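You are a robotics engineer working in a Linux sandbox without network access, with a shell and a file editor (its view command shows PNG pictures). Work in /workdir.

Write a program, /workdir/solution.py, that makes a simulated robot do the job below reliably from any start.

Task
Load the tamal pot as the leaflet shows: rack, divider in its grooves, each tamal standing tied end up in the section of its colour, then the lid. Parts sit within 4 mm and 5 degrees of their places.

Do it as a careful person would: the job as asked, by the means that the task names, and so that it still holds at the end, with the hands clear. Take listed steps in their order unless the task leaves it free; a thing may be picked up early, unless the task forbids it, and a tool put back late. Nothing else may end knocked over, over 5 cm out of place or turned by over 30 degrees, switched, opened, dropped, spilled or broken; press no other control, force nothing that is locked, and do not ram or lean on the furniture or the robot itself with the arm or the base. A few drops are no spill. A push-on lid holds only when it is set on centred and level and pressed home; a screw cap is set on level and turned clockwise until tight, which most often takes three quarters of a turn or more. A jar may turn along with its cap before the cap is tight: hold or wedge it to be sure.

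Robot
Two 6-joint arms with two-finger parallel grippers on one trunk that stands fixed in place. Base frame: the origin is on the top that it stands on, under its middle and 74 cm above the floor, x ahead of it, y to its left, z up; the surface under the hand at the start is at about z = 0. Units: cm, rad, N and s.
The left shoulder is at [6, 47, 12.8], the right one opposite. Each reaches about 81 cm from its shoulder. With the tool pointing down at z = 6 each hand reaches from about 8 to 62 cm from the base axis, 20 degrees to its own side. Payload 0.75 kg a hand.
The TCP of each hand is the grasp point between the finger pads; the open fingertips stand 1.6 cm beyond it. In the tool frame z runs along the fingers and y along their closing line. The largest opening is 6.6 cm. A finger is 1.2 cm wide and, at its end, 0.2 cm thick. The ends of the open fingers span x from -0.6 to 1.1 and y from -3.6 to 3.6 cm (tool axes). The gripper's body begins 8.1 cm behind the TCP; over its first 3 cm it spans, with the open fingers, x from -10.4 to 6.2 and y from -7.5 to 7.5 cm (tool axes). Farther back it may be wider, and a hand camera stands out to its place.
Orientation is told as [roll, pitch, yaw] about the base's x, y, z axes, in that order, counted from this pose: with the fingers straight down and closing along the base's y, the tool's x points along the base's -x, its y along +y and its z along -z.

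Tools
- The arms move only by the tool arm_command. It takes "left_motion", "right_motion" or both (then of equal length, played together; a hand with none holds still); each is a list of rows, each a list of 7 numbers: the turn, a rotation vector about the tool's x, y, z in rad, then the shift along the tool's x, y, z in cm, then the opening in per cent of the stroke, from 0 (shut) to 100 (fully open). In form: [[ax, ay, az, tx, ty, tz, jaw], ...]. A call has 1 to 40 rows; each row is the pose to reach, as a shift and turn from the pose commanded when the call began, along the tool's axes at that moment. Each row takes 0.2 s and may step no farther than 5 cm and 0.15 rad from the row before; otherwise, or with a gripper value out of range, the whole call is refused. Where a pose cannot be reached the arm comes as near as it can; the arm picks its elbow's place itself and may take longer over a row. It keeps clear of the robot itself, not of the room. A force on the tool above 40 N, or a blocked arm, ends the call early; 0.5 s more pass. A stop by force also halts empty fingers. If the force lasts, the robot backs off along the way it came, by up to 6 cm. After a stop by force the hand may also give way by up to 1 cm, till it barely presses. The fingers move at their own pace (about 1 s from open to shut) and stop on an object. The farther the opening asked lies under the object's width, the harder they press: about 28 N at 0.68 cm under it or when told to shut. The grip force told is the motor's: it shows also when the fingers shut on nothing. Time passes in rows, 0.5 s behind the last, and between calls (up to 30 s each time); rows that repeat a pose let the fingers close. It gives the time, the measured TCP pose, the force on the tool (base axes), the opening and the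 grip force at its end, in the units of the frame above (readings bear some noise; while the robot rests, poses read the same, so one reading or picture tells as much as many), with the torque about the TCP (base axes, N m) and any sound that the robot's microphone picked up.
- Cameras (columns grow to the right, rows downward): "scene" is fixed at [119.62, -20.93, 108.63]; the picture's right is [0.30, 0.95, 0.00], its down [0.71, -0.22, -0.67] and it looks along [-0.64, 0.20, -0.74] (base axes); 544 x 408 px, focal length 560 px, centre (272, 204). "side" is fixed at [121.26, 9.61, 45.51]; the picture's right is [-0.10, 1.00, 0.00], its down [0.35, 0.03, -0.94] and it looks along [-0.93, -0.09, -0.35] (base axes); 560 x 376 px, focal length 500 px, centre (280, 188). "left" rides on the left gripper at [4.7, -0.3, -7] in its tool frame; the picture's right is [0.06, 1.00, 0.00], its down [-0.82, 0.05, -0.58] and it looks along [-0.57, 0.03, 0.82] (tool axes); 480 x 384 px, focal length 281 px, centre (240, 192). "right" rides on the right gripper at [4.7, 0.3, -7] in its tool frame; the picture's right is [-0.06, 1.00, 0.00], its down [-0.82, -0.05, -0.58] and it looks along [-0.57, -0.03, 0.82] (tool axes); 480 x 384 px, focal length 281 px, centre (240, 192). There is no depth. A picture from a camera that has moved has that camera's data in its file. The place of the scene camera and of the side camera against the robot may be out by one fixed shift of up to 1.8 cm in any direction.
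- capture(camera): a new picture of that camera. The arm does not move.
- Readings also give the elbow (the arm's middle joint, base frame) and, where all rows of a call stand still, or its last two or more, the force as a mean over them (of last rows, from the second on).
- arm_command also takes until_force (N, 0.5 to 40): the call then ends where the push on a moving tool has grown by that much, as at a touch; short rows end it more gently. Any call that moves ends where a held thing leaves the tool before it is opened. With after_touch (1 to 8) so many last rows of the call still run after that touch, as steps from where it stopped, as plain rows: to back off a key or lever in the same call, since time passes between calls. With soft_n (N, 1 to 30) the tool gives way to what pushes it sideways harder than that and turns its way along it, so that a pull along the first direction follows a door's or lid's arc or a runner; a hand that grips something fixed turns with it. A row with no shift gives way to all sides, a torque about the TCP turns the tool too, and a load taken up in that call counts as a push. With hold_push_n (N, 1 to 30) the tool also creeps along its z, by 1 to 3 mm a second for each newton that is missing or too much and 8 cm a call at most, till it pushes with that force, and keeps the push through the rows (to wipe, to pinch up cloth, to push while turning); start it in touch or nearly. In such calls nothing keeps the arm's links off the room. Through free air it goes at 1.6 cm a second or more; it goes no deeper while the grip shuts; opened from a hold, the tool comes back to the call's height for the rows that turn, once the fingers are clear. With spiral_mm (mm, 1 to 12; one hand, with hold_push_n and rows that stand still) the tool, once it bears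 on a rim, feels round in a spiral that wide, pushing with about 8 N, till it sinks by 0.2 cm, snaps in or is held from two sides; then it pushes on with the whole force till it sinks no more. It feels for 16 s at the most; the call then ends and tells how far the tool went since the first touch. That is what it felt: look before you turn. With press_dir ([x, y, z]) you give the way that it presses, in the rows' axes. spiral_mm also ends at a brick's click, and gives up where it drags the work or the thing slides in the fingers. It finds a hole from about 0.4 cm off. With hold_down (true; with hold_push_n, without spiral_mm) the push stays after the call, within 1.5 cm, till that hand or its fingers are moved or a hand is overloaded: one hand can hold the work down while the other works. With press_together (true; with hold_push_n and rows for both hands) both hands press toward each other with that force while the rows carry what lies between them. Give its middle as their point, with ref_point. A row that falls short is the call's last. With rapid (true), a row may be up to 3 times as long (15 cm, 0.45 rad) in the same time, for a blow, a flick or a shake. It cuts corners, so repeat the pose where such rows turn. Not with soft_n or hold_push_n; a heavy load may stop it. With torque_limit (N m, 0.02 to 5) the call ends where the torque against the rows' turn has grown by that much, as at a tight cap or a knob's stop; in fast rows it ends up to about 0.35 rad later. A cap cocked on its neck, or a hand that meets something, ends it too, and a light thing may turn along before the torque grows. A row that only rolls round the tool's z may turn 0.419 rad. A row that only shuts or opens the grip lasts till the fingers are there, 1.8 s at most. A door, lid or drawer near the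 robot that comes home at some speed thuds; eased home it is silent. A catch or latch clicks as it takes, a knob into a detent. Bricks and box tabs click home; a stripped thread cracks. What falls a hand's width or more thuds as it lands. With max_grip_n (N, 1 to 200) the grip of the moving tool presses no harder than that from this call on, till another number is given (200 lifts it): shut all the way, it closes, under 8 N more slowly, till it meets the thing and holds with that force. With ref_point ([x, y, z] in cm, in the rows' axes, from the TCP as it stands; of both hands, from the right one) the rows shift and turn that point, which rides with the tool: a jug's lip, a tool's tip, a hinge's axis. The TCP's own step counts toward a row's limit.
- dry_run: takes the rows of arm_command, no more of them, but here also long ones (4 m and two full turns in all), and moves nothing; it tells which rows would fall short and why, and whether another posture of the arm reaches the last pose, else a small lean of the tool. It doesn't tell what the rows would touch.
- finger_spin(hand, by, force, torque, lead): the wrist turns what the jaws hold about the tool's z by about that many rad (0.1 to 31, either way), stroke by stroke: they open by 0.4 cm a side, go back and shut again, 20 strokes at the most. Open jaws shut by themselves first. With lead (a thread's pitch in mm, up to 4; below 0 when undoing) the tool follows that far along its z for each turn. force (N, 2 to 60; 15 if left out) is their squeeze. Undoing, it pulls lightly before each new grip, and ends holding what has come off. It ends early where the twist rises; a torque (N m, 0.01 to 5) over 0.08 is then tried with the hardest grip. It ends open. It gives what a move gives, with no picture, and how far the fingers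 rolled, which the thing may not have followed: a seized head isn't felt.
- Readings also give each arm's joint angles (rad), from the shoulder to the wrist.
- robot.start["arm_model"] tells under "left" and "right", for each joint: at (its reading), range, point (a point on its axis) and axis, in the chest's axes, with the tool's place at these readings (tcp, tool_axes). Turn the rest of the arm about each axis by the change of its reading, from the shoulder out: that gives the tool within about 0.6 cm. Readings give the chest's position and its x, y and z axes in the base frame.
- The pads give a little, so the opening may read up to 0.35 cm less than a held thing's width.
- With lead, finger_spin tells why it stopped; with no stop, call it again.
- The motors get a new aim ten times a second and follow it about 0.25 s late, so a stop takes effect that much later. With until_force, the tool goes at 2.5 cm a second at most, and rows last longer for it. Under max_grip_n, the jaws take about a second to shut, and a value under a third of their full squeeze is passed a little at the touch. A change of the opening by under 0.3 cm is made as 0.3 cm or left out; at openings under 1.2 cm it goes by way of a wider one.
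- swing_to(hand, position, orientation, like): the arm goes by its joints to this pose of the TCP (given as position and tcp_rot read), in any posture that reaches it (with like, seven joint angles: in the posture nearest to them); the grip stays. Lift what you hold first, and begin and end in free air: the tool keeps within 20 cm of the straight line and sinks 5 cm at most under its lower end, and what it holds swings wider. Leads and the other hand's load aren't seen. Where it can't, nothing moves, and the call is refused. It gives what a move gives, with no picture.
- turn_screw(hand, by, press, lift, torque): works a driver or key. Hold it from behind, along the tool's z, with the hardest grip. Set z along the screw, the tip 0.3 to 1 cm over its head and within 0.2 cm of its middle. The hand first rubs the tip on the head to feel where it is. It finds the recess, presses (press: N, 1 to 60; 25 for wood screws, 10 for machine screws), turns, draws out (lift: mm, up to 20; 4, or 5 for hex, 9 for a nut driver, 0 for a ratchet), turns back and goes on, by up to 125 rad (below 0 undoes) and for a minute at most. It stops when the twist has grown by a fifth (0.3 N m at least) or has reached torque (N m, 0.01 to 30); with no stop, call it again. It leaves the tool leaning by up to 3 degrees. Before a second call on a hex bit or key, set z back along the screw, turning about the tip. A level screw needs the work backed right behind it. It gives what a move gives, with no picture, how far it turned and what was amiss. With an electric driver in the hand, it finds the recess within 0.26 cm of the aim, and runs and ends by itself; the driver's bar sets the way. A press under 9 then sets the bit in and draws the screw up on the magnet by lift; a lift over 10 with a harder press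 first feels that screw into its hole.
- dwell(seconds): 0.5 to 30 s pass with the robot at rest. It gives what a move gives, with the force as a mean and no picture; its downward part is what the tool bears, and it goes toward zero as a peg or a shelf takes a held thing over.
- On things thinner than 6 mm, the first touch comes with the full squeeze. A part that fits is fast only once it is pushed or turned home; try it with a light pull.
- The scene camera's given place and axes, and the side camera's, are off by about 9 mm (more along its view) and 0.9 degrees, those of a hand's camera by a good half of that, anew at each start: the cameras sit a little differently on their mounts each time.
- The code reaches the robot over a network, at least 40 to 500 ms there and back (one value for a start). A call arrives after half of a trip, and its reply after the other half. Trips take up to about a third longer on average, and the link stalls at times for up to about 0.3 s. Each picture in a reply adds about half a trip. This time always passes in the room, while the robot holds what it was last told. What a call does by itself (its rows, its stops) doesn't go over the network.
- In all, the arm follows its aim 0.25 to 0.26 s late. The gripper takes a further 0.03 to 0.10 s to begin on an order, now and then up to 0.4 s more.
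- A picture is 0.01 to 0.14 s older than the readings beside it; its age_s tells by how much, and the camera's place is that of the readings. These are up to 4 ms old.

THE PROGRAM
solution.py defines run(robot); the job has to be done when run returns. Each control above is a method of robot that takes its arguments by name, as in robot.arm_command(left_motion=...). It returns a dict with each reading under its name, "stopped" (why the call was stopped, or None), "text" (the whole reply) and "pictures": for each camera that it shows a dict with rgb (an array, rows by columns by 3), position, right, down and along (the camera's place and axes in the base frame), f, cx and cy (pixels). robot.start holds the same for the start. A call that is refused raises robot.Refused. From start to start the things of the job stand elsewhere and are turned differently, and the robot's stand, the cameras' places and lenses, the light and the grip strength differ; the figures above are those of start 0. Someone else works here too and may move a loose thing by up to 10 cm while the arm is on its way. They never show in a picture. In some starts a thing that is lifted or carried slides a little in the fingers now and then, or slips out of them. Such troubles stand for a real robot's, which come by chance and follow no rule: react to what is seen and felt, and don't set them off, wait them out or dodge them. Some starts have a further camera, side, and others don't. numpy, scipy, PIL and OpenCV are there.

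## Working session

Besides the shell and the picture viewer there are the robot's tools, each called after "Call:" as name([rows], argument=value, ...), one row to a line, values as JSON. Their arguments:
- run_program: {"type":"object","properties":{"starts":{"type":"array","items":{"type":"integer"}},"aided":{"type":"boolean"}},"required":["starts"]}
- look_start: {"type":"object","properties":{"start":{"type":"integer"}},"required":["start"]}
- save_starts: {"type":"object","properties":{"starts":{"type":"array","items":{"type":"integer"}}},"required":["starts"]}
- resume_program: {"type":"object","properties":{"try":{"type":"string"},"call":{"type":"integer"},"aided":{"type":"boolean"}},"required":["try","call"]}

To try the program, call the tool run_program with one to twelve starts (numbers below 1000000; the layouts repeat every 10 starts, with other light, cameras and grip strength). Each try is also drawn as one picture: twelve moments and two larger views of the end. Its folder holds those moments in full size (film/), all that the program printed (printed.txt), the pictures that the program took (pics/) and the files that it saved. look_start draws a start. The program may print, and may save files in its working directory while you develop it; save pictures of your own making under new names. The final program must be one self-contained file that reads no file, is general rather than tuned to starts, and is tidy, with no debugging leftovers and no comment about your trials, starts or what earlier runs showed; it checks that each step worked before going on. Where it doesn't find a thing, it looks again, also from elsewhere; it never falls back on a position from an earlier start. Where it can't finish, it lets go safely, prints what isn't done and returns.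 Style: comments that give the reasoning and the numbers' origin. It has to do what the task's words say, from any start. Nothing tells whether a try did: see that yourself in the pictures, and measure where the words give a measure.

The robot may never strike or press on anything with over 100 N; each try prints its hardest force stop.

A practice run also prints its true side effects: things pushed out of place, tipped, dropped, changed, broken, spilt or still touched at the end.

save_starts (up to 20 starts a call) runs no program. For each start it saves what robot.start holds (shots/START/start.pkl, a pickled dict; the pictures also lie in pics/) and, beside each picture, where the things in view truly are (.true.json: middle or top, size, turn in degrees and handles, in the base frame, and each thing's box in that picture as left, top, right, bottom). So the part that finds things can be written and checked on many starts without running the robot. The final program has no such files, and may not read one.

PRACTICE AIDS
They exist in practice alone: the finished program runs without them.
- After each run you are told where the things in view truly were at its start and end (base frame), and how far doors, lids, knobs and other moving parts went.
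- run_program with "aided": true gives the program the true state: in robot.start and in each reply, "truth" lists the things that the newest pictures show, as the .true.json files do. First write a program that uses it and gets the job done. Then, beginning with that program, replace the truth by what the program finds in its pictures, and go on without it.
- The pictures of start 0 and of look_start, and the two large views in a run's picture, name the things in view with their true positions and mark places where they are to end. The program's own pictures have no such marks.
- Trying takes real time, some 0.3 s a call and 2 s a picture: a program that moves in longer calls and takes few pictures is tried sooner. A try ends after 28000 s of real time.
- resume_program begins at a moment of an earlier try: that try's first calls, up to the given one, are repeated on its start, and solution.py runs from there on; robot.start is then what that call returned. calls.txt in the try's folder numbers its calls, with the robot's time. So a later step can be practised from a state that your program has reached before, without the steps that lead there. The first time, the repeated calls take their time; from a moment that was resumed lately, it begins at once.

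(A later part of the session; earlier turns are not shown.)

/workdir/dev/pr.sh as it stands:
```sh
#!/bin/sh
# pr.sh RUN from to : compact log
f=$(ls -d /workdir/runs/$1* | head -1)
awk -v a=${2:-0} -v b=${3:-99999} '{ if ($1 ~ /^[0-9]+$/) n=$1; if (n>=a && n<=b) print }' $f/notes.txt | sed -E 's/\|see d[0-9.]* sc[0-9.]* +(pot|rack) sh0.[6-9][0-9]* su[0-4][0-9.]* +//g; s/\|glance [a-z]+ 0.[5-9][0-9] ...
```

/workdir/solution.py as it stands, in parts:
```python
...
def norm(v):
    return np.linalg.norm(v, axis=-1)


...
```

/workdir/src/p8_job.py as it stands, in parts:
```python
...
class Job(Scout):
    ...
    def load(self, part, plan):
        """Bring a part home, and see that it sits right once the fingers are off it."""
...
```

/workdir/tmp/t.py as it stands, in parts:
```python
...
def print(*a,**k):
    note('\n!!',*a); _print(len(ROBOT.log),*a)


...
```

Call:
run_program(starts=[2,3,4,5,7,8], aided=true)

```text
start 2: the program ran to its end; ended at 1537 s after 656 calls; force stops 0; side effects: none; picture: runs/045_start2/film.png
truly, at the start (base frame, cm): steaming rack middle [42.8, -18.0, 7.5], turned 135.0 degrees; pot divider middle [50.2, 3.2, 5.8], turned -165.0 degrees; green tamal middle [13.4, 19.1, 6.4], turned 135.0 degrees; green tamal middle [22.6, 19.8, 6.4], turned 135.0 degrees; green tamal middle [4.2, 18.4, 6.4], turned 135.0 degrees; red tamal middle [14.1, 28.3, 6.4], turned 135.0 degrees; red tamal middle [12.7, 9.9, 6.4], turned 135.0 degrees; red tamal middle [17.7, 14.8, 6.4], turned 135.0 degrees; pink tamal middle [18.4, 24.0, 6.4], turned 135.0 degrees; pink tamal middle [9.2, 23.3, 6.4], turned 135.0 degrees; pink tamal middle [8.5, 14.1, 6.4], turned 135.0 degrees; domed lid middle [62.8, -16.8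, 5.0], turned 135.0 degrees; tamal pot middle [28.0, -1.1, 7.0], turned 135.0 degrees; tamal work board middle [36.4, -0.4, 1.5], turned 135.0 degrees; leaflet middle [22.0, -28.2, 14.4], turned 119.0 degrees
truly, at the end (base frame, cm): steaming rack middle [28.0, -1.0, 7.9], turned 136.0 degrees; pot divider middle [26.1, -0.5, 8.8], turned -105.0 degrees; green tamal middle [25.2, -3.9, 9.4], turned 44.0 degrees; green tamal middle [27.1, -6.8, 9.4], turned -130.0 degrees; green tamal middle [27.2, 3.4, 5.5], turned -74.0 degrees; red tamal middle [31.7, -2.2, 9.4], turned 164.0 degrees; red tamal middle [33.5, 1.0, 9.4], turned 164.0 degrees; red tamal middle [31.7, -5.7, 9.4], turned 164.0 degrees; pink tamal middle [31.5, 4.8, 11.4], turned -77.0 degrees; pink tamal middle [9.2, 23.3, 6.4], turned 135.0 degrees; pink tamal middle [8.5, 14.1, 6.4], turned 135.0 degrees; domed lid middle [62.8, -16.8, 5.0], turned 135.0 degrees; leaflet middle [20.7, -28.3, 14.2], turned 119.0 degrees; tamal pot middle [28.0, -1.0, 7.0], turned 135.0 degrees; tamal work board middle [36.4, -0.4, 1.5], turned 135.0 degrees
147 INJECT green tamal [20.9  1.7 15. ]
150 Beginning anew: injected slip.
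188 Beginning anew: no arm can take the green tamal.
274 INJECT pink tamal [27.5  9.7 15.5]
277 Beginning anew: injected slip.
301 Beginning anew: the left arm finds no free way.
303 STOP stopped in row 31 (left hand): the force on the tool changed by as much as was asked
337 Beginning anew: the left arm can't reach [50.4  1.8 14.8].
377 Beginning anew: the left arm finds no free way.
411 STOP stopped in row 12 (left hand): the held thing left the tool
412 Beginning anew: the left arm was stopped in row 12 (left hand): the held thing left the tool.
474 STOP stopped in row 8 (left hand): the held thing left the tool
475 Beginning anew: the left arm was stopped in row 8 (left hand): the held thing left the tool.
516 Beginning anew: the pink tamal isn't seen to sit right.
602 Beginning anew: the pink tamal doesn't go in.
652 STOP stopped in row 6 (right hand): the held thing left the tool
653 Beginning anew: the right arm was stopped in row 6 (right hand): the held thing left the tool.
656 Not in place: pink tamal, pink tamal, pink tamal, green tamal, lid.
656 calls 656 cpu 405

start 3: the program ran to its end; ended at 1584 s after 660 calls; force stops 0; side effects: none; picture: runs/045_start3/film.png
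truly, at the start (base frame, cm): steaming rack middle [42.8, -18.0, 7.5], turned 135.0 degrees; pot divider middle [50.2, 3.2, 5.8], turned -165.0 degrees; green tamal middle [13.4, 19.1, 6.4], turned 135.0 degrees; green tamal middle [22.6, 19.8, 6.4], turned 135.0 degrees; green tamal middle [4.2, 18.4, 6.4], turned 135.0 degrees; red tamal middle [14.1, 28.3, 6.4], turned 135.0 degrees; red tamal middle [12.7, 9.9, 6.4], turned 135.0 degrees; red tamal middle [17.7, 14.8, 6.4], turned 135.0 degrees; pink tamal middle [18.4, 24.0, 6.4], turned 135.0 degrees; pink tamal middle [9.2, 23.3, 6.4], turned 135.0 degrees; pink tamal middle [8.5, 14.1, 6.4], turned 135.0 degrees; domed lid middle [62.8, -16.8, 5.0], turned 135.0 degrees; tamal pot middle [27.9, -1.1, 7.0], turned 135.0 degrees; tamal work board middle [36.4, -0.4, 1.5], turned 135.0 degrees; leaflet middle [20.9, -26.9, 13.9], turned 121.0 degrees
truly, at the end (base frame, cm): steaming rack middle [27.9, -0.9, 7.9], turned 135.0 degrees; pot divider middle [29.4, 0.6, 8.8], turned 135.0 degrees; green tamal middle [26.8, -6.9, 9.4], turned 44.0 degrees; green tamal middle [22.0, -2.0, 9.4], turned 57.0 degrees; green tamal middle [24.9, -3.7, 9.4], turned 78.0 degrees; red tamal middle [31.7, -2.2, 9.4], turned 164.0 degrees; red tamal middle [33.5, 1.0, 9.3], turned 166.0 degrees; red tamal middle [31.5, -5.7, 9.4], turned 166.0 degrees; pink tamal middle [30.1, 4.3, 9.4], turned -76.0 degrees; pink tamal middle [27.0, 2.8, 9.4], turned -75.0 degrees; pink tamal middle [23.6, 2.7, 9.4], turned -75.0 degrees; domed lid middle [28.0, -1.0, 15.6], turned 136.0 degrees; leaflet middle [20.4, -27.0, 13.9], turned 121.0 degrees; tamal pot middle [27.9, -1.0, 7.0], turned 135.0 degrees; tamal work board middle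 [36.4, -0.4, 1.5], turned 135.0 degrees
62 Beginning anew: the divider is no longer where it was.
120 INJECT green tamal [25.8 -2.5 15.5]
123 Beginning anew: injected slip.
211 INJECT green tamal [15.8  6.7 19.8]
214 Beginning anew: injected slip.
238 STOP stopped in row 6 (left hand): the held thing left the tool
239 Beginning anew: the left arm was stopped in row 6 (left hand): the held thing left the tool.
244 STOP stopped in row 7 (left hand): the held thing left the tool
434 INJECT green tamal [27.7 -6.9 15.7]
437 Beginning anew: injected slip.
660 The pot is loaded and closed.
660 calls 660 cpu 372

start 4: the program ran to its end; ended at 1364 s after 589 calls; force stops 0; side effects: none; picture: runs/045_start4/film.png
truly, at the start (base frame, cm): steaming rack middle [42.8, -18.0, 7.5], turned 135.0 degrees; pot divider middle [50.2, 3.2, 5.8], turned -165.0 degrees; green tamal middle [13.4, 19.1, 6.4], turned 135.0 degrees; green tamal middle [22.6, 19.8, 6.4], turned 135.0 degrees; green tamal middle [4.2, 18.4, 6.4], turned 135.0 degrees; red tamal middle [14.1, 28.3, 6.4], turned 135.0 degrees; red tamal middle [12.7, 9.9, 6.4], turned 135.0 degrees; red tamal middle [17.7, 14.8, 6.4], turned 135.0 degrees; pink tamal middle [18.4, 24.0, 6.4], turned 135.0 degrees; pink tamal middle [9.2, 23.3, 6.4], turned 135.0 degrees; pink tamal middle [8.5, 14.1, 6.4], turned 135.0 degrees; domed lid middle [62.8, -16.8, 5.0], turned 135.0 degrees; tamal pot middle [27.9, -1.1, 7.0], turned 135.0 degrees; tamal work board middle [36.4, -0.4, 1.5], turned 135.0 degrees; leaflet middle [24.4, -30.6, 13.3], turned 132.0 degrees
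truly, at the end (base frame, cm): steaming rack middle [27.9, -1.2, 7.9], turned 135.0 degrees; pot divider middle [25.9, -0.7, 8.8], turned -105.0 degrees; green tamal middle [22.2, -2.1, 9.4], turned 42.0 degrees; green tamal middle [27.1, -6.9, 9.4], turned -127.0 degrees; green tamal middle [25.1, -3.9, 9.4], turned 45.0 degrees; red tamal middle [31.7, -2.3, 9.4], turned 165.0 degrees; red tamal middle [33.4, 0.8, 9.4], turned 165.0 degrees; red tamal middle [31.5, -5.9, 9.4], turned 167.0 degrees; pink tamal middle [29.9, 4.0, 9.4], turned 124.0 degrees; pink tamal middle [26.9, 2.6, 9.4], turned -74.0 degrees; pink tamal middle [23.4, 2.3, 9.4], turned 106.0 degrees; domed lid middle [27.9, -1.3, 15.6], turned 135.0 degrees; leaflet middle [24.4, -30.6, 13.3], turned 132.0 degrees; tamal pot middle [27.9, -1.2, 7.0], turned 135.0 degrees; tamal work board middle [36.4, -0.4, 1.5], turned 135.0 degrees
146 INJECT green tamal [23.3 17.  19.7]
149 Beginning anew: injected slip.
223 INJECT green tamal [14.5 17.9 12.6]
226 Beginning anew: injected slip.
347 INJECT pink tamal [19.4 22.9 12.7]
350 Beginning anew: injected slip.
376 Beginning anew: the left arm finds no free way.
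589 The pot is loaded and closed.
589 calls 589 cpu 258

start 5: the program ran to its end; ended at 3387 s after 1149 calls; force stops 0; side effects: ts green0 was dropped, not set down; ts green2 was dropped, not set down; ts green1 was dropped, not set down; picture: runs/045_start5/film.png
truly, at the start (base frame, cm): steaming rack middle [42.8, -18.0, 7.5], turned 135.0 degrees; pot divider middle [50.2, 3.2, 5.8], turned -165.0 degrees; green tamal middle [13.4, 19.1, 6.4], turned 135.0 degrees; green tamal middle [22.6, 19.8, 6.4], turned 135.0 degrees; green tamal middle [4.2, 18.4, 6.4], turned 135.0 degrees; red tamal middle [14.1, 28.3, 6.4], turned 135.0 degrees; red tamal middle [12.7, 9.9, 6.4], turned 135.0 degrees; red tamal middle [17.7, 14.8, 6.4], turned 135.0 degrees; pink tamal middle [18.4, 24.0, 6.4], turned 135.0 degrees; pink tamal middle [9.2, 23.3, 6.4], turned 135.0 degrees; pink tamal middle [8.5, 14.1, 6.4], turned 135.0 degrees; domed lid middle [62.8, -16.8, 5.0], turned 135.0 degrees; tamal pot middle [27.9, -1.1, 7.0], turned 135.0 degrees; tamal work board middle [36.4, -0.4, 1.5], turned 135.0 degrees; leaflet middle [21.4, -27.7, 13.3], turned 140.0 degrees
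truly, at the end (base frame, cm): steaming rack middle [27.7, -1.5, 7.9], turned 132.0 degrees; pot divider middle [25.8, -0.8, 8.8], turned -108.0 degrees; green tamal middle [24.9, -4.9, 5.5], turned 40.0 degrees; green tamal middle [21.4, -3.2, 11.9], turned 116.0 degrees; green tamal middle [45.3, -8.9, 6.4], turned 163.0 degrees; red tamal middle [31.8, -3.0, 9.4], turned 160.0 degrees; red tamal middle [33.3, 0.1, 9.4], turned 164.0 degrees; red tamal middle [31.5, -6.1, 9.4], turned 164.0 degrees; pink tamal middle [28.1, 5.1, 11.7], turned -45.0 degrees; pink tamal middle [29.7, 2.6, 9.3], turned -68.0 degrees; pink tamal middle [25.9, 4.0, 5.6], turned 112.0 degrees; domed lid middle [62.8, -16.9, 5.0], turned 135.0 degrees; leaflet middle [21.4, -27.7, 13.3], turned 140.0 degrees; tamal pot middle [27.7, -1.4, 7.0], turned 133.0 degrees; tamal work board middle [36.4, -0.4, 1.5], turned 135.0 degrees
20 Beginning anew: the right hand's camera doesn't show the pot and its fingers as it should.
168 INJECT green tamal [19.8  3.6 14.9]
171 Beginning anew: injected slip.
194 Beginning anew: the left arm finds no free way.
235 INJECT green tamal [24.2 -0.6 15.2]
238 Beginning anew: injected slip.
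259 Beginning anew: the fingers didn't close on the green tamal.
282 Beginning anew: the green tamal has slipped out.
347 Beginning anew: the fingers didn't close on the green tamal.
394 Beginning anew: the fingers didn't close on the green tamal.
421 INJECT green tamal [41.6 -8.4 15.9]
424 Beginning anew: injected slip.
467 Beginning anew: no arm can take the green tamal.
644 Beginning anew: the green tamal is no longer where it was.
668 Beginning anew: the green tamal is no longer where it was.
684 Beginning anew: the green tamal is no longer where it was.
707 Beginning anew: the fingers didn't close on the green tamal.
740 Beginning anew: the left arm can't reach [53.2  0.9 11.8].
834 Beginning anew: the green tamal isn't seen to sit right.
969 STOP stopped in row 8 (left hand): the held thing left the tool
970 Beginning anew: the left arm was stopped in row 8 (left hand): the held thing left the tool.
1014 STOP stopped in row 1 (left hand): the held thing left the tool
1015 Beginning anew: the left arm was stopped in row 1 (left hand): the held thing left the tool.
1057 Beginning anew: the pink tamal is no longer where it was.
1098 Beginning anew: the pink tamal is no longer where it was.
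1145 STOP stopped in row 8 (left hand): the held thing left the tool
1146 Beginning anew: the left arm was stopped in row 8 (left hand): the held thing left the tool.
1149 Not in place: pink tamal, pink tamal, green tamal, green tamal, green tamal, lid.
1149 calls 1149 cpu 1333

start 7: the program ran to its end; ended at 1449 s after 601 calls; force stops 1, the hardest at 41 N; side effects: ts pink0 was dropped, not set down; ts green0 was dropped, not set down; ts pink2 was dropped, not set down; picture: runs/045_start7/film.png
truly, at the start (base frame, cm): steaming rack middle [42.8, -18.0, 7.5], turned 135.0 degrees; pot divider middle [50.2, 3.2, 5.8], turned -165.0 degrees; green tamal middle [13.4, 19.1, 6.4], turned 135.0 degrees; green tamal middle [22.6, 19.8, 6.4], turned 135.0 degrees; green tamal middle [4.2, 18.4, 6.4], turned 135.0 degrees; red tamal middle [14.1, 28.3, 6.4], turned 135.0 degrees; red tamal middle [12.7, 9.9, 6.4], turned 135.0 degrees; red tamal middle [17.7, 14.8, 6.4], turned 135.0 degrees; pink tamal middle [18.4, 24.0, 6.4], turned 135.0 degrees; pink tamal middle [9.2, 23.3, 6.4], turned 135.0 degrees; pink tamal middle [8.5, 14.1, 6.4], turned 135.0 degrees; domed lid middle [62.8, -16.8, 5.0], turned 135.0 degrees; tamal work board middle [36.4, -0.4, 1.5], turned 135.0 degrees; tamal pot middle [27.9, -1.1, 7.0], turned 135.0 degrees; leaflet middle [17.0, -26.7, 13.3], turned 130.0 degrees
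truly, at the end (base frame, cm): steaming rack middle [27.8, -1.1, 7.9], turned 135.0 degrees; pot divider middle [25.8, -0.6, 8.8], turned -105.0 degrees; green tamal middle [22.2, -1.9, 9.4], turned -4.0 degrees; green tamal middle [27.0, -6.7, 9.4], turned -136.0 degrees; green tamal middle [25.1, -3.9, 9.4], turned 45.0 degrees; red tamal middle [31.8, -2.1, 9.4], turned 164.0 degrees; red tamal middle [33.4, 0.9, 9.4], turned -13.0 degrees; red tamal middle [31.5, -5.5, 9.4], turned -13.0 degrees; pink tamal middle [23.7, 2.4, 9.4], turned -85.0 degrees; pink tamal middle [26.8, 2.4, 9.4], turned 101.0 degrees; pink tamal middle [30.1, 4.0, 9.4], turned -147.0 degrees; domed lid middle [27.9, -1.2, 15.6], turned 136.0 degrees; leaflet middle [17.0, -26.7, 13.3], turned 130.0 degrees; tamal pot middle [27.9, -1.1, 7.0], turned 135.0 degrees
161 INJECT green tamal [18.2  7.5 14.3]
164 Beginning anew: injected slip.
185 STOP stopped in row 4 (left hand): the force on the tool passed its limit at 41 N (the readings are from after the stop)
186 Beginning anew: the left arm was stopped in row 4 (left hand): the force on the tool passed its limit at 41 N (the readings are from after the stop).
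219 Beginning anew: the left arm can't reach [50.4  1.6 11.4].
321 STOP stopped in row 11 (right hand): the held thing left the tool
322 Beginning anew: the right arm was stopped in row 11 (right hand): the held thing left the tool.
451 INJECT pink tamal [17.3 10.5 15.8]
454 Beginning anew: injected slip.
523 INJECT pink tamal [18.5 24.2 12.7]
526 Beginning anew: injected slip.
601 The pot is loaded and closed.
601 calls 601 cpu 275

start 8: the program ran to its end; ended at 1107 s after 485 calls; force stops 0; side effects: none; picture: runs/045_start8/film.png
truly, at the start (base frame, cm): steaming rack middle [42.8, -18.0, 7.5], turned 135.0 degrees; pot divider middle [50.2, 3.2, 5.8], turned -165.0 degrees; green tamal middle [13.4, 19.1, 6.4], turned 135.0 degrees; green tamal middle [22.6, 19.8, 6.4], turned 135.0 degrees; green tamal middle [4.2, 18.4, 6.4], turned 135.0 degrees; red tamal middle [14.1, 28.3, 6.4], turned 135.0 degrees; red tamal middle [12.7, 9.9, 6.4], turned 135.0 degrees; red tamal middle [17.7, 14.8, 6.4], turned 135.0 degrees; pink tamal middle [18.4, 24.0, 6.4], turned 135.0 degrees; pink tamal middle [9.2, 23.3, 6.4], turned 135.0 degrees; pink tamal middle [8.5, 14.1, 6.4], turned 135.0 degrees; domed lid middle [62.8, -16.8, 5.0], turned 135.0 degrees; tamal pot middle [27.9, -1.1, 7.0], turned 135.0 degrees; tamal work board middle [36.4, -0.4, 1.5], turned 135.0 degrees; leaflet middle [14.6, -24.8, 13.3], turned 147.0 degrees
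truly, at the end (base frame, cm): steaming rack middle [27.9, -1.1, 7.9], turned 135.0 degrees; pot divider middle [25.9, -0.5, 8.8], turned -105.0 degrees; green tamal middle [25.2, -4.0, 9.4], turned 45.0 degrees; green tamal middle [27.1, -6.9, 9.4], turned -136.0 degrees; green tamal middle [22.2, -2.1, 9.4], turned -87.0 degrees; red tamal middle [31.9, -2.1, 9.4], turned 164.0 degrees; red tamal middle [33.3, 1.1, 9.4], turned 164.0 degrees; red tamal middle [31.6, -5.7, 9.4], turned 166.0 degrees; pink tamal middle [30.0, 4.0, 9.4], turned -76.0 degrees; pink tamal middle [26.8, 2.6, 9.4], turned -77.0 degrees; pink tamal middle [23.5, 2.2, 9.4], turned 104.0 degrees; domed lid middle [27.8, -1.1, 15.6], turned 135.0 degrees; leaflet middle [14.6, -24.8, 13.3], turned 147.0 degrees; tamal pot middle [27.9, -1.1, 7.0], turned 135.0 degrees; tamal work board middle [36.4, -0.4, 1.5], turned 135.0 degrees
123 INJECT green tamal [22.  -1.2 15.5]
126 Beginning anew: injected slip.
212 Beginning anew: the green tamal has slid too far to be put in.
485 The pot is loaded and closed.
485 calls 485 cpu 230
```

```bash
cd /workdir && f(){ W=210 dev/pr.sh $1 $2 $3 | sed -E 's/\|see d[0-9.]+ sc0\.[01][0-9] [a-z ]+NO//g' | grep -vE '^[0-9]+ *$|glance'; }; echo START7; f 045_start7 161 330; echo START4; f 045_start4 347 420
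```

```text
START7
!! INJECT green tamal [18.2 7.5 14.3]
TROUBLE 
!! injected slip.
168 |see d0.39 sc0.62 sh0.71 su0.9 |see d0.31 sc0.59 sh0.81 su1.8 |see d0.29 sc0.55 sh0.70 su0.7 
170 |see d0.23 sc0.61 sh0.72 su1.1 |see d0.12 sc0.73 sh0.73 su2.8 |see d0.10 sc0.49 sh0.65 su1.7 
172 |see d0.23 sc0.64 sh0.70 su1.8 |see d0.12 sc0.65 sh0.77 su3.8 |see d0.10 sc0.41 sh0.59 su1.2 
174 |see d0.24 sc0.67 sh0.81 su0.8 |see d0.12 sc0.65 sh0.64 su3.3 |see d0.10 sc0.40 sh0.76 su1.1 |hunt green tamal sc0.60 [15.48 12.62 5.19] axis [-0.76 0.64 -0.14] 
== RESCUE green tamal risk 62.1 left lean 105 at 4.6 tool [-0.39 -0.26 -0.88] end [46.49 -8.05 11.3 ] 180.0 [-0. -0.97 -0.26]
178 |see d0.61 sc0.63 sh0.76 su1.9 
181 |see d0.15 sc0.62 sh0.64 su3.1 
!! STOP stopped in row 4 (left hand): the force on the tool passed its limit at 41 N (the readings are from after the stop)
TROUBLE 
!! the left arm was stopped in row 4 (left hand): the force on the tool passed its limit at 41 N (the readings are from after the stop).
190 |see d0.30 sc0.63 sh0.83 su0.8 |see d0.12 sc0.69 sh0.67 su1.2 |see d0.11 sc0.73 sh0.79 su0.7 
192 |see d0.20 sc0.58 sh0.79 su0.9 |see d0.11 sc0.70 sh0.64 su1.9 |see d0.09 sc0.68 sh0.69 su0.5 
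194 |see d0.26 sc0.62 sh0.55 su1.3 |see d0.13 sc0.63 sh0.70 su2.7 |see d0.10 sc0.64 sh0.68 su2.3 
196 |see d0.27 sc0.61 sh0.84 su0.9 |see d0.12 sc0.66 sh0.86 su1.4 |see d0.09 sc0.66 sh0.76 su0.8 |hunt green tamal sc0.67 [15.51 12.57 4.49] axis [-0.75 0.65 -0.07] 
== RESCUE green tamal risk 71.6 left lean 105 at 4.6 tool [ 0.02 0.31 -0.95] end [46.96 5.1 2.7 ] 89.99999999999999 [ 0.18 -0.18 -0.97]
200 |see d0.62 sc0.65 sh0.80 su0.6 
203 |see d0.22 sc0.51 sh0.59 su1.1 
206 |gap 2.94
208 |gap 2.94 |swing sc0.63 tilt 92 |load sc0.64 ang3 [-0.17 0.03 0.13] sh0.62 su1.6 
209 |swing sc0.65 tilt 90 |load sc0.65 ang0 [ 0.27 -0.03 -0.15] sh0.66 su2.1 
212 |swing sc0.64 tilt 91 |load sc0.62 ang1 [ 0.12 -0. 0.08] sh0.66 su0.5 
213 |see d0.42 sc0.59 sh0.91 su1.9 
218 |swing sc0.54 tilt 90 |load sc0.54 ang0 [0.22 0. 0.05] sh0.65 su1.7 |down [-0.17 0.2 0.4 ] 0.9326594013173253
TROUBLE 
!! the left arm can't reach [50.4 1.6 11.4].
223 |see d0.28 sc0.20 pot NO  
227 |see d0.23 sc0.21 pot NO  
229    |hunt green tamal sc0.58 [47.42 5.47 3.06] axis [ 0.7 -0.71 -0.12] 
== RESCUE green tamal risk 39.1 left lean 135 at 4.8 tool [ 0.44 -0.44 -0.78] end [46.49 -3. 2.7 ] 90.0 [-0. -0.71 -0.71]
233 |see d0.62 sc0.51 sh0.85 su0.9 
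237 |see d0.21 sc0.49 sh0.33 su1.6 REJ
238 |gap 3.1
240 |gap 3.1 |swing sc0.52 tilt 121 |load sc0.44 ang5 [-0.29 0. 0.11] sh0.55 su1.6 
241 |swing sc0.55 tilt 114 |load sc0.55 ang0 [ 0. -0. -0.] sh0.00 su0.0 REJ
243 |swing sc0.51 tilt 103 |load sc0.48 ang5 [0.22 0.01 0.22] sh0.00 su0.0 REJ
246 |swing sc0.53 tilt 95 |load sc0.53 ang5 [0.22 0.01 0.22] sh0.53 su2.1 
247 |see d0.44 sc0.36 sh0.36 su3.5 REJ
250 |swing sc0.57 tilt 102 |load sc0.58 ang11 [0.57 0.02 0.57] sh0.39 su1.4 |down [ 0.35 0.14 -0.04] 9.23663834966521
252 |see d0.44 sc0.54 sh0.68 su0.9 
256 |swing sc0.52 tilt 107 |load sc0.54 ang13 [0.62 0.01 0.65] sh0.00 su0.0 REJ |down [0.32 0.02 0.18] 0.22955069260396
262 |see d0.29 sc0.21 pot NO  
266 |see d0.27 sc0.21 pot NO  
268   |hunt green tamal sc0.72 [46.47 -2.96 2.97] axis [ 0.02 -1. -0.04] 
== RESCUE green tamal risk 11.3 right lean 45 at 4.2 tool [-0.02 0.74 -0.68] end [ 42.46 -17.63 1.2 ] 0.0 [-0.35 0.61 -0.71]
272 |see d0.64 sc0.50 sh0.62 su0.5 
276 |see d0.19 sc0.43 sh0.65 su3.1 
281 |gap 3.14
283 |gap 3.14 |swing sc0.55 tilt 90 |load sc0.55 ang2 [-0.48 -0. 0.37] sh0.54 su2.2 
284 |swing sc0.56 tilt 91 |load sc0.58 ang0 [ 0.21 -0. -0.22] sh0.55 su1.7 
287 |swing sc0.52 tilt 1 |load sc0.52 ang1 [0.07 0. 0.07] sh0.52 su0.9 
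288 |see d0.44 sc0.71 sh0.87 su1.2 
291 |swing sc0.52 tilt 1 |load sc0.52 ang1 [ 0.07 0. -0.07] sh0.61 su1.6 
292 |see d0.17 sc0.68 sh0.90 su1.0 
296 |swing sc0.56 tilt 1 |load sc0.56 ang1 [ 0.14 0. -0.14] sh0.57 su1.2 |down [0.29 0.07 0.08] 0.6665516592395087
307    |hunt green tamal sc0.54 [ 42.94 -17.53 1.5 ] axis [-0.04 -0.02 1. ]
310 |see d0.18 sc0.25 sh0.66 su1.1 |see d0.18 sc0.45 sh0.73 su2.6 
== green tamal risk 5.3 right yaw 1 lean 0 seat 180 [ 42.72 -17.65 1.5 ]
315 |see d0.38 sc0.55 sh0.83 su1.2 
318 |see d0.13 sc0.60 sh0.72 su1.4 
320 |gap 2.5
!! STOP stopped in row 11 (right hand): the held thing left the tool
TROUBLE 
!! the right arm was stopped in row 11 (right hand): the held thing left the tool.
START4
!! INJECT pink tamal [19.4 22.9 12.7]
TROUBLE 
!! injected slip.
354 |see d0.28 sc0.70 sh0.75 su1.0  
356 |see d0.23 sc0.54 sh0.48 su1.5 |see d0.11 sc0.68 sh0.81 su2.6 
358 |see d0.25 sc0.54 sh0.73 su1.1  |see d0.15 sc0.34 pot sh0.35 su1.2 REJ
360 |see d0.24 sc0.44 sh0.62 su0.7 |see d0.12 sc0.72 sh0.85 su1.3 |hunt pink tamal sc0.69 [23.71 29.66 2.5 ] axis [-0.81 0.59 -0.01] 
== RESCUE pink tamal risk 52.4 left lean 60 at 1.8 tool [ 0.28 -0.48 -0.83] end [54.6 -1.5 2.7] 90.0 [ 0.35 -0.35 -0.87]
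364 |see d0.61 sc0.47 sh0.70 su1.4 
367 |see d0.25 sc0.59 sh0.53 su1.0 
373 |gap 3.17
375 |gap 3.17 |swing sc0.48 tilt 99 |load sc0.48 ang9 [-0.37 0.07 0.53] sh0.67 su1.9 
376 |swing sc0.54 tilt 99 |load sc0.56 ang1 [-0.35 -0.05 -0.03] sh0.81 su1.6 
TROUBLE 
!! the left arm finds no free way.
377 |swing sc0.57 tilt 102 |load sc0.57 ang1 [-0.3 -0.02 0.05] sh0.74 su0.9 
382 |swing sc0.55 tilt 90 |load sc0.56 ang0 [-0.02 -0.03 -0.09] sh0.73 su0.4 
386 |swing sc0.56 tilt 90 |load sc0.56 ang0 [-0.02 -0.03 -0.09] sh0.73 su1.1 |down [-0.04 0.02 -0.27] 1.3345777712299307
392 |see d0.30 sc0.45 sh0.75 su0.6  |see d0.19 sc0.21 pot NO
394 |see d0.26 sc0.39 sh0.47 su1.9  
396 |see d0.26 sc0.50 sh0.45 su1.1  
398 |see d0.22 sc0.65 sh0.87 su0.4 |see d0.11 sc0.72 sh0.83 su1.2  |hunt pink tamal sc0.65 [23.61 29.71 2.72] axis [-0.78 0.62 -0.1 ] 
== RESCUE pink tamal risk 51.8 left lean 60 at 1.8 tool [ 0.31 -0.54 -0.78] end [54.6 -1.5 2.7] 90.0 [ 0.35 -0.35 -0.87]
402 |see d0.61 sc0.38 sh0.65 su1.9 
406 |see d0.28 sc0.52 sh0.58 su0.9 
412 |gap 3.14
414 |gap 3.14 |swing sc0.40 tilt 139 |load sc0.31 ang1 [-0.9 -0.05 0.41] sh0.46 su2.6 
415 |swing sc0.39 tilt 144 |load sc0.36 ang3 [ 0.02 -0.03 -0.14] sh0.58 su0.9 
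417 |swing sc0.49 tilt 72 |load sc0.49 ang0 [ 0. 0. -0.] sh0.46 su1.8 
```

```bash
cd /workdir && f(){ W=200 dev/pr.sh $1 $2 $3 | sed -E 's/\|see d[0-9.]+ sc0\.[01][0-9] [a-z ]+NO//g' | grep -E '==|!!|hunt|gap|load|down|home'; }; echo START5; f 045_start5 168 470 | sed -E 's/^([0-9]+).*\|hunt/\1 hunt/' | head -90; python3 - <<'E'
import pickle
D=pickle.load(open('/workdir/runs/045_start7/log.pkl','rb'))
for n in range(179,188):
    a,k,r=D['log'][n-1]
    if a!='capture': print(n,a,len(k.get('left_motion',[])),k.get('max_grip_n'),r['left_position'],r['left_force'],r['left_finger_gap'])
E
```

```text
START5
!! INJECT green tamal [19.8 3.6 14.9]
!! injected slip.
181 hunt green tamal sc0.64 [17.94 2.2 2.66] axis [-0.89 0.45 0.03] 
== RESCUE green tamal risk 54.5 left lean 60 at 1.8 tool [ 0.52 -0.01 -0.85] end [54.89 -1.81 2.7 ] 90.0 [ 0.35 -0.35 -0.87]
191 |gap 3.35
193 |gap 3.34 |swing sc0.51 tilt 113 |load sc0.42 ang14 [-0.94 -0.06 0.69] sh0.48 su2.1 
194 |swing sc0.51 tilt 115 |load sc0.50 ang0 [-0.09 -0. 0.04] sh0.58 su1.4 
!! the left arm finds no free way.
195 |swing sc0.51 tilt 106 |load sc0.51 ang1 [-0.04 0.03 -0.09] sh0.61 su0.6 
200 |swing sc0.53 tilt 87 |load sc0.53 ang1 [-0. -0. -0.] sh0.50 su1.7 
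204 |swing sc0.53 tilt 88 |load sc0.53 ang3 [ 0.27 0.05 -0.22] sh0.62 su2.1 |down [-0.66 0.27 0.3 ] 0.6050296610763285
216 hunt green tamal sc0.69 [16.71 2.49 2.61] axis [-0.9 0.42 -0.04]
== green tamal risk 5.6 left yaw -134 lean 30 seat 180 [14.05 19.44 1.2 ]
232 |gap 2.69
234 |gap 2.69 |load sc0.73 ang0 [-0.2 -0. 0.46] sh0.85 su1.2 
!! INJECT green tamal [24.2 -0.6 15.2]
!! injected slip.
249 hunt green tamal sc0.59 [24.5 -2.46 5.03] axis [ 0.53 -0.29 0.8 ] 
== RESCUE green tamal risk 19.4 left lean 60 at 6.3 tool [-0.26 -0.67 -0.69] end [47.43 -7.95 1.2 ] 0.0 [-0. -0.87 -0.5 ]
259 |gap 4.22 
!! the fingers didn't close on the green tamal.
271 hunt green tamal sc0.59 [24.65 -2.46 4.81] axis [ 0.47 -0.27 0.84] 
== RESCUE green tamal risk 20.4 left lean 60 at 6.3 tool [-0.02 -0.62 -0.79] end [51.32 1.76 1.2 ] 0.0 [-0.22 -0.84 -0.5 ]
280 |gap 3.24
282 |gap 0.0 
!! the green tamal has slipped out.
293 hunt green tamal sc0.61 [27.73 -4.88 11.82] axis [-0.36 0.19 -0.91]
310 hunt green tamal sc0.41 [29.58 -4.77 2.2 ] axis [ 0. -0. 1.]
318 hunt green tamal sc0.24 [26.5 -9.52 5.18] axis [0.25 0.27 0.93]
326 hunt green tamal sc0.49 [24.36 -3.36 5.13] axis [ 0.49 -0.18 0.85]
334 hunt green tamal sc0.34 [29.16 -5.11 3.64] axis [ 0. -0. 1.] 
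== RESCUE green tamal risk 18.5 right lean 45 at 7.9 tool [ 0.26 0.15 -0.95] end [46.09 -8.28 1.2 ] 0.0 [ 0.18 0.68 -0.71]
347 |gap 0.0 
!! the fingers didn't close on the green tamal.
359 hunt green tamal sc0.35 [26.06 -5.53 4.93] axis [ 0.33 -0.32 0.89]
367 hunt green tamal sc0.30 [25.39 -3.83 5.89] axis [ 0.4 -0.6 0.69]
375 hunt green tamal sc0.44 [28.63 -6.06 2.4 ] axis [-0.34 -0.04 0.94]
383 hunt green tamal sc0.60 [25.79 -5.29 5.15] axis [ 0.37 -0.32 0.87] 
== RESCUE green tamal risk 28.8 right lean 15 at 8.9 tool [-0.31 0.08 -0.95] end [ 43.53 -17.65 1.2 ] 0.0 [ 0.25 0.07 -0.97]
394 |gap 0.0 
!! the fingers didn't close on the green tamal.
406 hunt green tamal sc0.55 [28.04 -5.77 4.65] axis [ 0.09 -0.29 0.95] 
== RESCUE green tamal risk 22.4 right lean 30 at 8.9 tool [-0.07 0.73 -0.68] end [46.04 -8.29 1.2 ] 0.0 [ 0. 0.5 -0.87]
417 |gap 2.5
419 |gap 2.24 |load sc0.57 ang1 [ 0.55 -0.02 -0.31] sh0.70 su2.2 
420 |load sc0.57 ang0 [0. 0. 0.] sh0.63 su1.1 
!! INJECT green tamal [41.6 -8.4 15.9]
!! injected slip.
435 hunt green tamal sc0.61 [41.06 -8.15 1.49] axis [-0.01 -0. 1. ] 
== green tamal risk 12.5 right yaw -59 lean 15 seat -30 [41.01 -8.17 1.49]
444 |gap 2.29
446 |gap 2.29 |load sc0.54 ang2 [-0.13 0. 0.38] sh0.66 su2.4 
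449 |gap 2.29 |load sc0.43 ang0 [ 0.15 -0.01 -0.28] sh0.52 su2.1 sh0.00 su0.0 REJ |at [ 4.93 -2.82 14.92] tilt [-0.54 -1.29] yaw -29.1 [-1.2, -3.2, -3.0]
466  |see d0.28 sc0.47 sh0.49 su2.3 |home [ 4.48 -3.85 3.08] tilt [-0.75 -0.19] yaw -30.5
!! no arm can take the green tamal.
== red tamal risk 5.8 left yaw -135 lean 35 seat 120 [18.22 15.35 1.23]
179 arm_command 5 None [15.23, 17.88, 12.62] [0.8, -2.3, 0.2] 4.99
180 arm_command 14 None [13.07, 15.02, 5.89] [-0.5, 4.8, 7.9] 4.96
182 arm_command 5 None [13.16, 14.91, 5.93] [1.9, 5.6, 17.9] 4.96
183 arm_command 5 None [13.16, 14.92, 5.91] [1.2, 9.0, 24.3] 4.93
184 arm_command 5 None [13.15, 14.94, 5.9] [3.7, 9.8, 30.6] 4.9
185 arm_command 5 None [13.13, 14.91, 5.95] [-0.8, 0.2, 3.2] 4.96
186 swing_to 0 None [12.83, 15.49, 6.33] [0.4, 0.0, -2.3] 4.99
187 arm_command 10 None [12.23, 15.8, 10.07] [-0.6, 0.9, -0.5] 4.99
```

```bash
cd /workdir && SC=0.95 COLS=4 OPENBLAS_NUM_THREADS=1 timeout 550 python3 dev/replay.py 045_start5 runs/045_start5/solution.py 243 247 249 253 256 275 278 282 287 289 291 293 2>&1 | tail -3; W=200 dev/pr.sh 045_start5 238 293 | sed -E 's/\|see d[0-9.]+ sc0\.[01][0-9] [a-z ]+NO//g' | grep -vE '^[0-9]+ *$'
```

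```text
289 |see d0.24 sc0.75  pot sh0.95 su1.7  |see d0.12 sc0.51  green tamal sh0.71 su2.4  |see d0.06 sc0.00 red tamal NO
291 |see d0.23 sc0.75  pot sh0.97 su1.8  |see d0.12 sc0.62  green tamal sh0.73 su1.8  |see d0.06 sc0.00 red tamal NO
293 |see d0.27 sc0.71  pot sh0.86 su1.9  |see d0.12 sc0.00 green tamal NO |see d0.08 sc0.00 red tamal NO |hunt green tamal sc0.61 [27.73 -4.88 11.82] axis [-0.36  0.19 -0.91]TROUBLE 
!! injected slip.
240 |glance leaflet 0.75
243 |see d0.68 sc0.62 sh0.76 su0.7 
245 |see d0.28 sc0.49 sh0.81 su0.5 
247 |see d0.26 sc0.60 sh0.85 su0.4 
249   |hunt green tamal sc0.59 [24.5 -2.46 5.03] axis [ 0.53 -0.29 0.8 ] 
== RESCUE green tamal risk 19.4 left lean 60 at 6.3 tool [-0.26 -0.67 -0.69] end [47.43 -7.95 1.2 ] 0.0 [-0. -0.87 -0.5 ]
253 |see d0.49 sc0.43 sh0.63 su1.5 
259 |gap 4.22 
TROUBLE 
!! the fingers didn't close on the green tamal.
262 |glance leaflet 0.72
265 |see d0.14 sc0.63 sh0.62 su4.1 
267 |see d0.14 sc0.48 sh0.46 su2.1 
269 |see d0.13 sc0.62 sh0.70 su2.6 
271   |hunt green tamal sc0.59 [24.65 -2.46 4.81] axis [ 0.47 -0.27 0.84] 
== RESCUE green tamal risk 20.4 left lean 60 at 6.3 tool [-0.02 -0.62 -0.79] end [51.32 1.76 1.2 ] 0.0 [-0.22 -0.84 -0.5 ]
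275 |see d0.46 sc0.44 sh0.69 su1.1 
278 |see d0.23 sc0.39 sh0.00 su0.0 REJ
280 |gap 3.24
282 |gap 0.0 
TROUBLE 
!! the green tamal has slipped out.
284 |glance leaflet 0.72
287 |see d0.13 sc0.60 sh0.70 su2.6 
289 |see d0.12 sc0.51 sh0.71 su2.4 
291 |see d0.12 sc0.62 sh0.73 su1.8 
293   |hunt green tamal sc0.61 [27.73 -4.88 11.82] axis [-0.36 0.19 -0.91]
```

View /workdir/tmp/m.png

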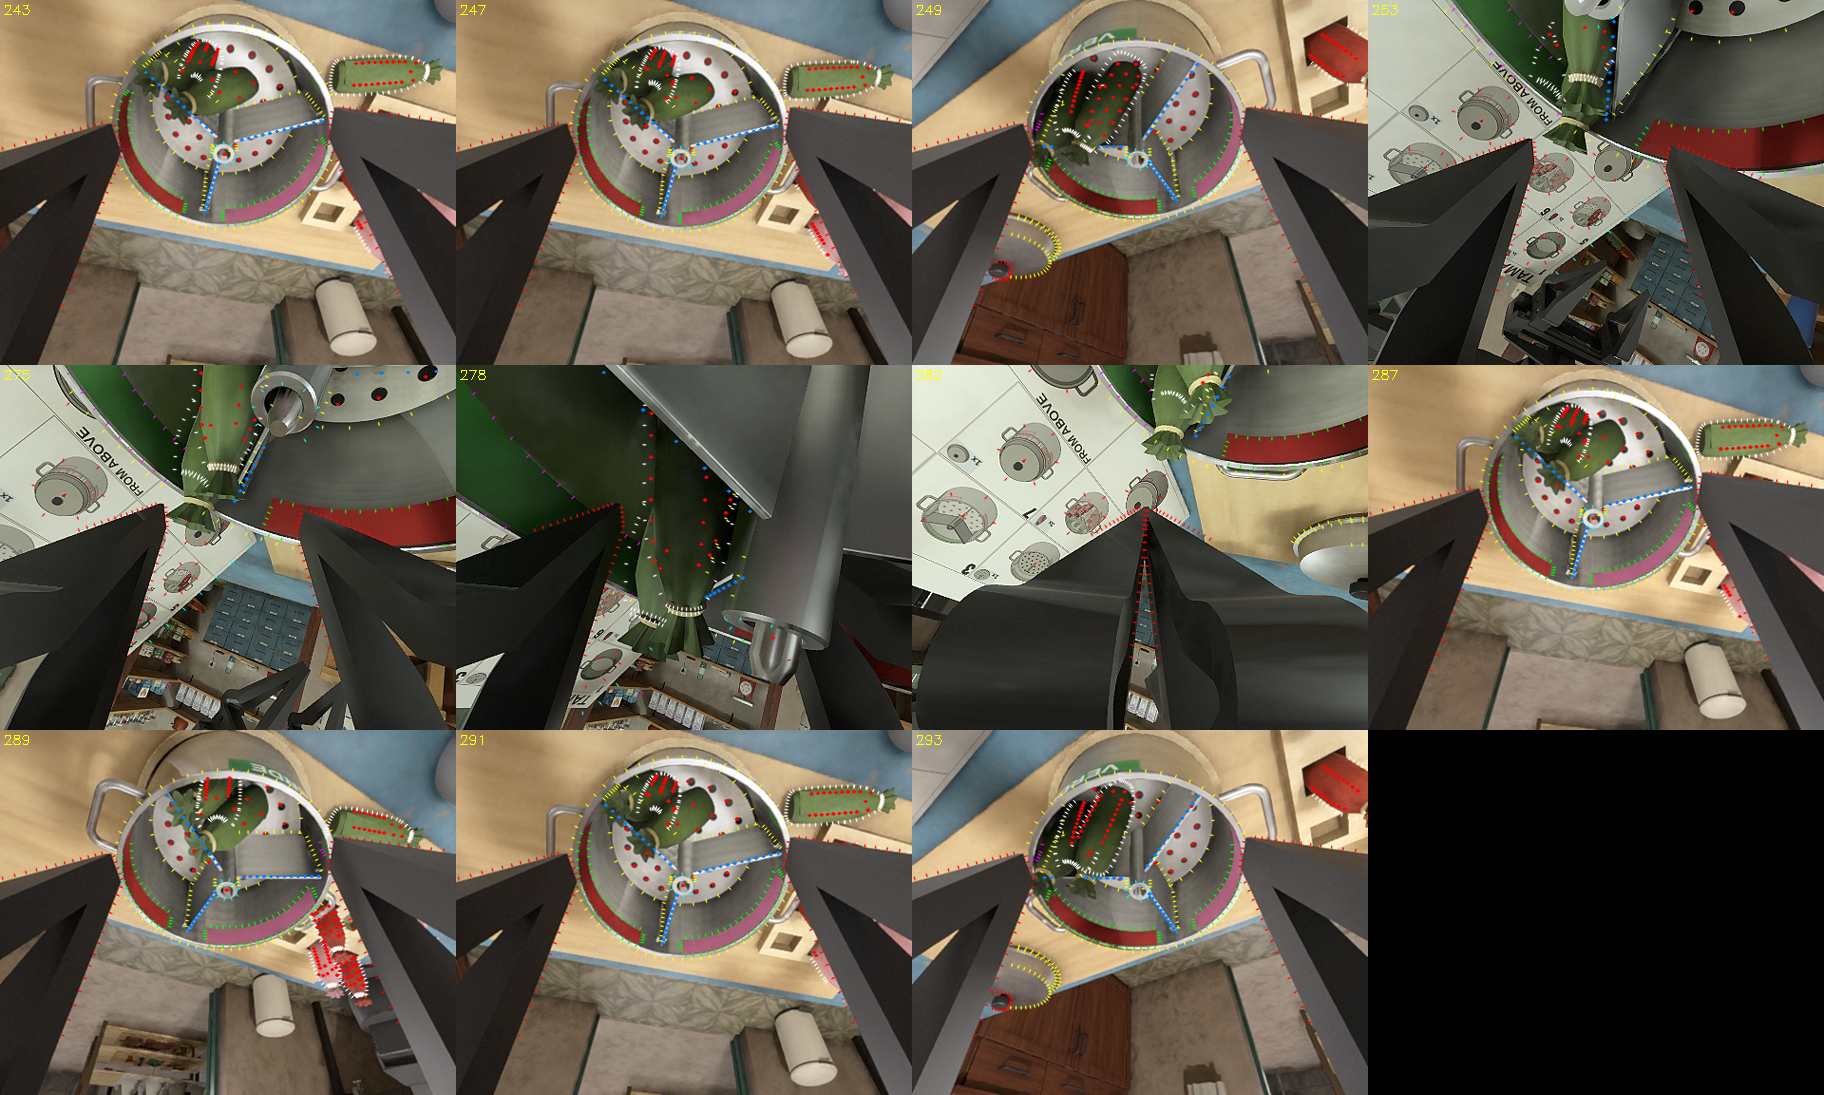

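```bash
cd /workdir && SC=0.95 COLS=4 OPENBLAS_NUM_THREADS=1 timeout 550 python3 dev/replay.py 045_start7 runs/045_start7/solution.py 307 315 318 327 2>&1 | tail -1; W=200 dev/pr.sh 045_start7 315 400 | sed -E 's/\|see d[0-9.]+ sc0\.[01][0-9] [a-z ]+NO//g' | grep -E '==|!!|hunt|gap|load|down|home' | head -30; python3 - <<'E'
import pickle,glob,numpy as np
D=pickle.load(open('/workdir/runs/045_start7/log.pkl','rb'))
for n in range(316,324):
    a,k,r=D['log'][n-1]
    if a!='capture': print(n,a,len(k.get('right_motion',[])),k.get('max_grip_n'),r['right_position'],r['right_force'],r['right_finger_gap'],r['right_gripper_force'])
    if 'truth' in r and a=='capture': print([ (t.get('name'),t.get('middle')) for t in r['truth'] if 'green' in str(t.get('name'))])
F=[]
for run in sorted(glob.glob('/workdir/runs/038*')+glob.glob('/workdir/runs/041_start14[014]')):
    D=pickle.load(open(run+'/log.pkl','rb'))
    f=[(np.linalg.norm(r[s+'_force']),i+1) for i,(a,k,r) in enumerate(D['log']) if a=='arm_command' and not isinstance(r,str) for s in('left','right') if s+'_motion' in k]
    print(run[-12:],np.percentile([x for x,_ in f],[50,90,99]).round(1),[(round(float(x)),i) for x,i in sorted(f)[-5:]])
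E
```

```text
326 |see d0.32 sc0.09 pot NO |see d0.39 sc0.00 red tamal NO |see d0.41 sc0.00 red tamal NO320 |gap 2.5
!! STOP stopped in row 11 (right hand): the held thing left the tool
!! the right arm was stopped in row 11 (right hand): the held thing left the tool.
332    |hunt green tamal sc0.53 [ 42.66 -17.78 1.18] axis [0. 0. 1.] 
== green tamal risk 5.1 right yaw 5 lean 0 seat 180 [ 42.66 -17.78 1.18]
341 |gap 2.43
343 |gap 2.43 |load sc0.56 ang1 [-0.19 0.01 0.4 ] sh0.72 su1.3 
346 |gap 2.43 |load sc0.57 ang0 [ 0.29 -0.01 -0.71] sh0.54 su1.5 sh0.54 su1.8 |at [ 4.51 -3.54 15.1 ] tilt [0.17 1.6 ] yaw 179.7 [0.3, 0.3, -0.3]
354 |see d0.23 sc0.39 sh0.70 su0.9 |see d0.23 sc0.32 sh0.52 su4.0 |home [ 4.73 -3.54 3.17] tilt [-0.86 1.35] yaw 178.8
== red tamal risk 7.0 left yaw 43 lean 35 seat -60 [17.65 15.32 1.22]
366 |gap 2.72
368 |gap 2.72 |load sc0.67 ang0 [-0.16 -0. 0.11] sh0.78 su1.9 
372 |gap 2.72 |load sc0.73 ang2 [ 0.02 -0. -0.14] sh0.92 su1.1 sh0.78 su1.4 |at [ 0.44 5.64 14.74] tilt [ 0.65 -0.18] yaw -60.5 [-1.7, 1.7, -1.9]
380 |see d0.23 sc0.64 sh0.84 su1.5 |see d0.23 sc0.51 sh0.78 su2.1 |home [0.46 5.6 3.13] tilt [-0.29 0.12] yaw -60.1
== red tamal risk 6.2 left yaw -135 lean 35 seat 120 [14.11 28.71 1.2 ]
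392 |gap 2.69
394 |gap 2.69 |load sc0.71 ang0 [-0.52 0. 0.48] sh0.75 su1.3 
397 |gap 2.69 |load sc0.67 ang1 [ 0.03 -0. -0.14] sh0.92 su2.0 sh0.73 su2.0 |at [-2.69 3.47 14.15] tilt [0.2 0.04] yaw 120.0 [2.7, -3.3, 0.4]
316 arm_command 4 None [43.23, -17.82, 14.38] [-1.4, 0.0, -0.8] 3.81 0.1
317 arm_command 8 None [43.44, -17.71, 11.05] [1.6, 1.4, 0.5] 3.81 0.2
[('green tamal', None), ('green tamal', None), ('green tamal', None)]
319 arm_command 4 None [43.22, -17.8, 10.78] [2.3, 1.1, 0.7] 3.81 0.0
320 arm_command 3 6.5 [43.2, -17.89, 10.78] [1.2, 0.3, 0.4] 2.5 5.2
321 arm_command 17 None [43.08, -17.85, 20.12] [-0.6, 0.6, 0.6] 0.0 12.7
322 swing_to 0 None [42.86, -17.96, 20.73] [-3.7, -2.3, -1.3] 0.0 13.0
323 arm_command 3 200.0 [42.88, -17.93, 20.77] [-3.6, -2.6, -2.1] 3.81 0.0
038_start102 [1.5 3.  5.2] [(5, 63), (5, 79), (5, 256), (6, 283), (7, 188)]
038_start116 [1.6 3.3 5.4] [(5, 204), (5, 206), (5, 359), (6, 200), (6, 306)]
038_start133 [1.6 3.3 5. ] [(5, 72), (5, 322), (5, 321), (5, 269), (6, 299)]
038_start137 [1.6 3.1 5.2] [(5, 221), (5, 290), (6, 128), (6, 334), (7, 198)]
s/038_start2 [1.6 3.3 5.2] [(5, 322), (5, 175), (5, 223), (6, 293), (6, 268)]
s/038_start3 [1.5 3.  5.1] [(5, 266), (5, 197), (5, 145), (6, 243), (6, 267)]
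041_start140 [1.6 3.3 6.1] [(6, 278), (6, 130), (6, 126), (7, 310), (7, 206)]
041_start141 [1.6 3.5 5.9] [(6, 81), (6, 321), (6, 324), (7, 218), (7, 347)]
041_start144 [1.6 3.1 5.4] [(5, 307), (5, 354), (5, 121), (6, 223), (6, 377)]
```

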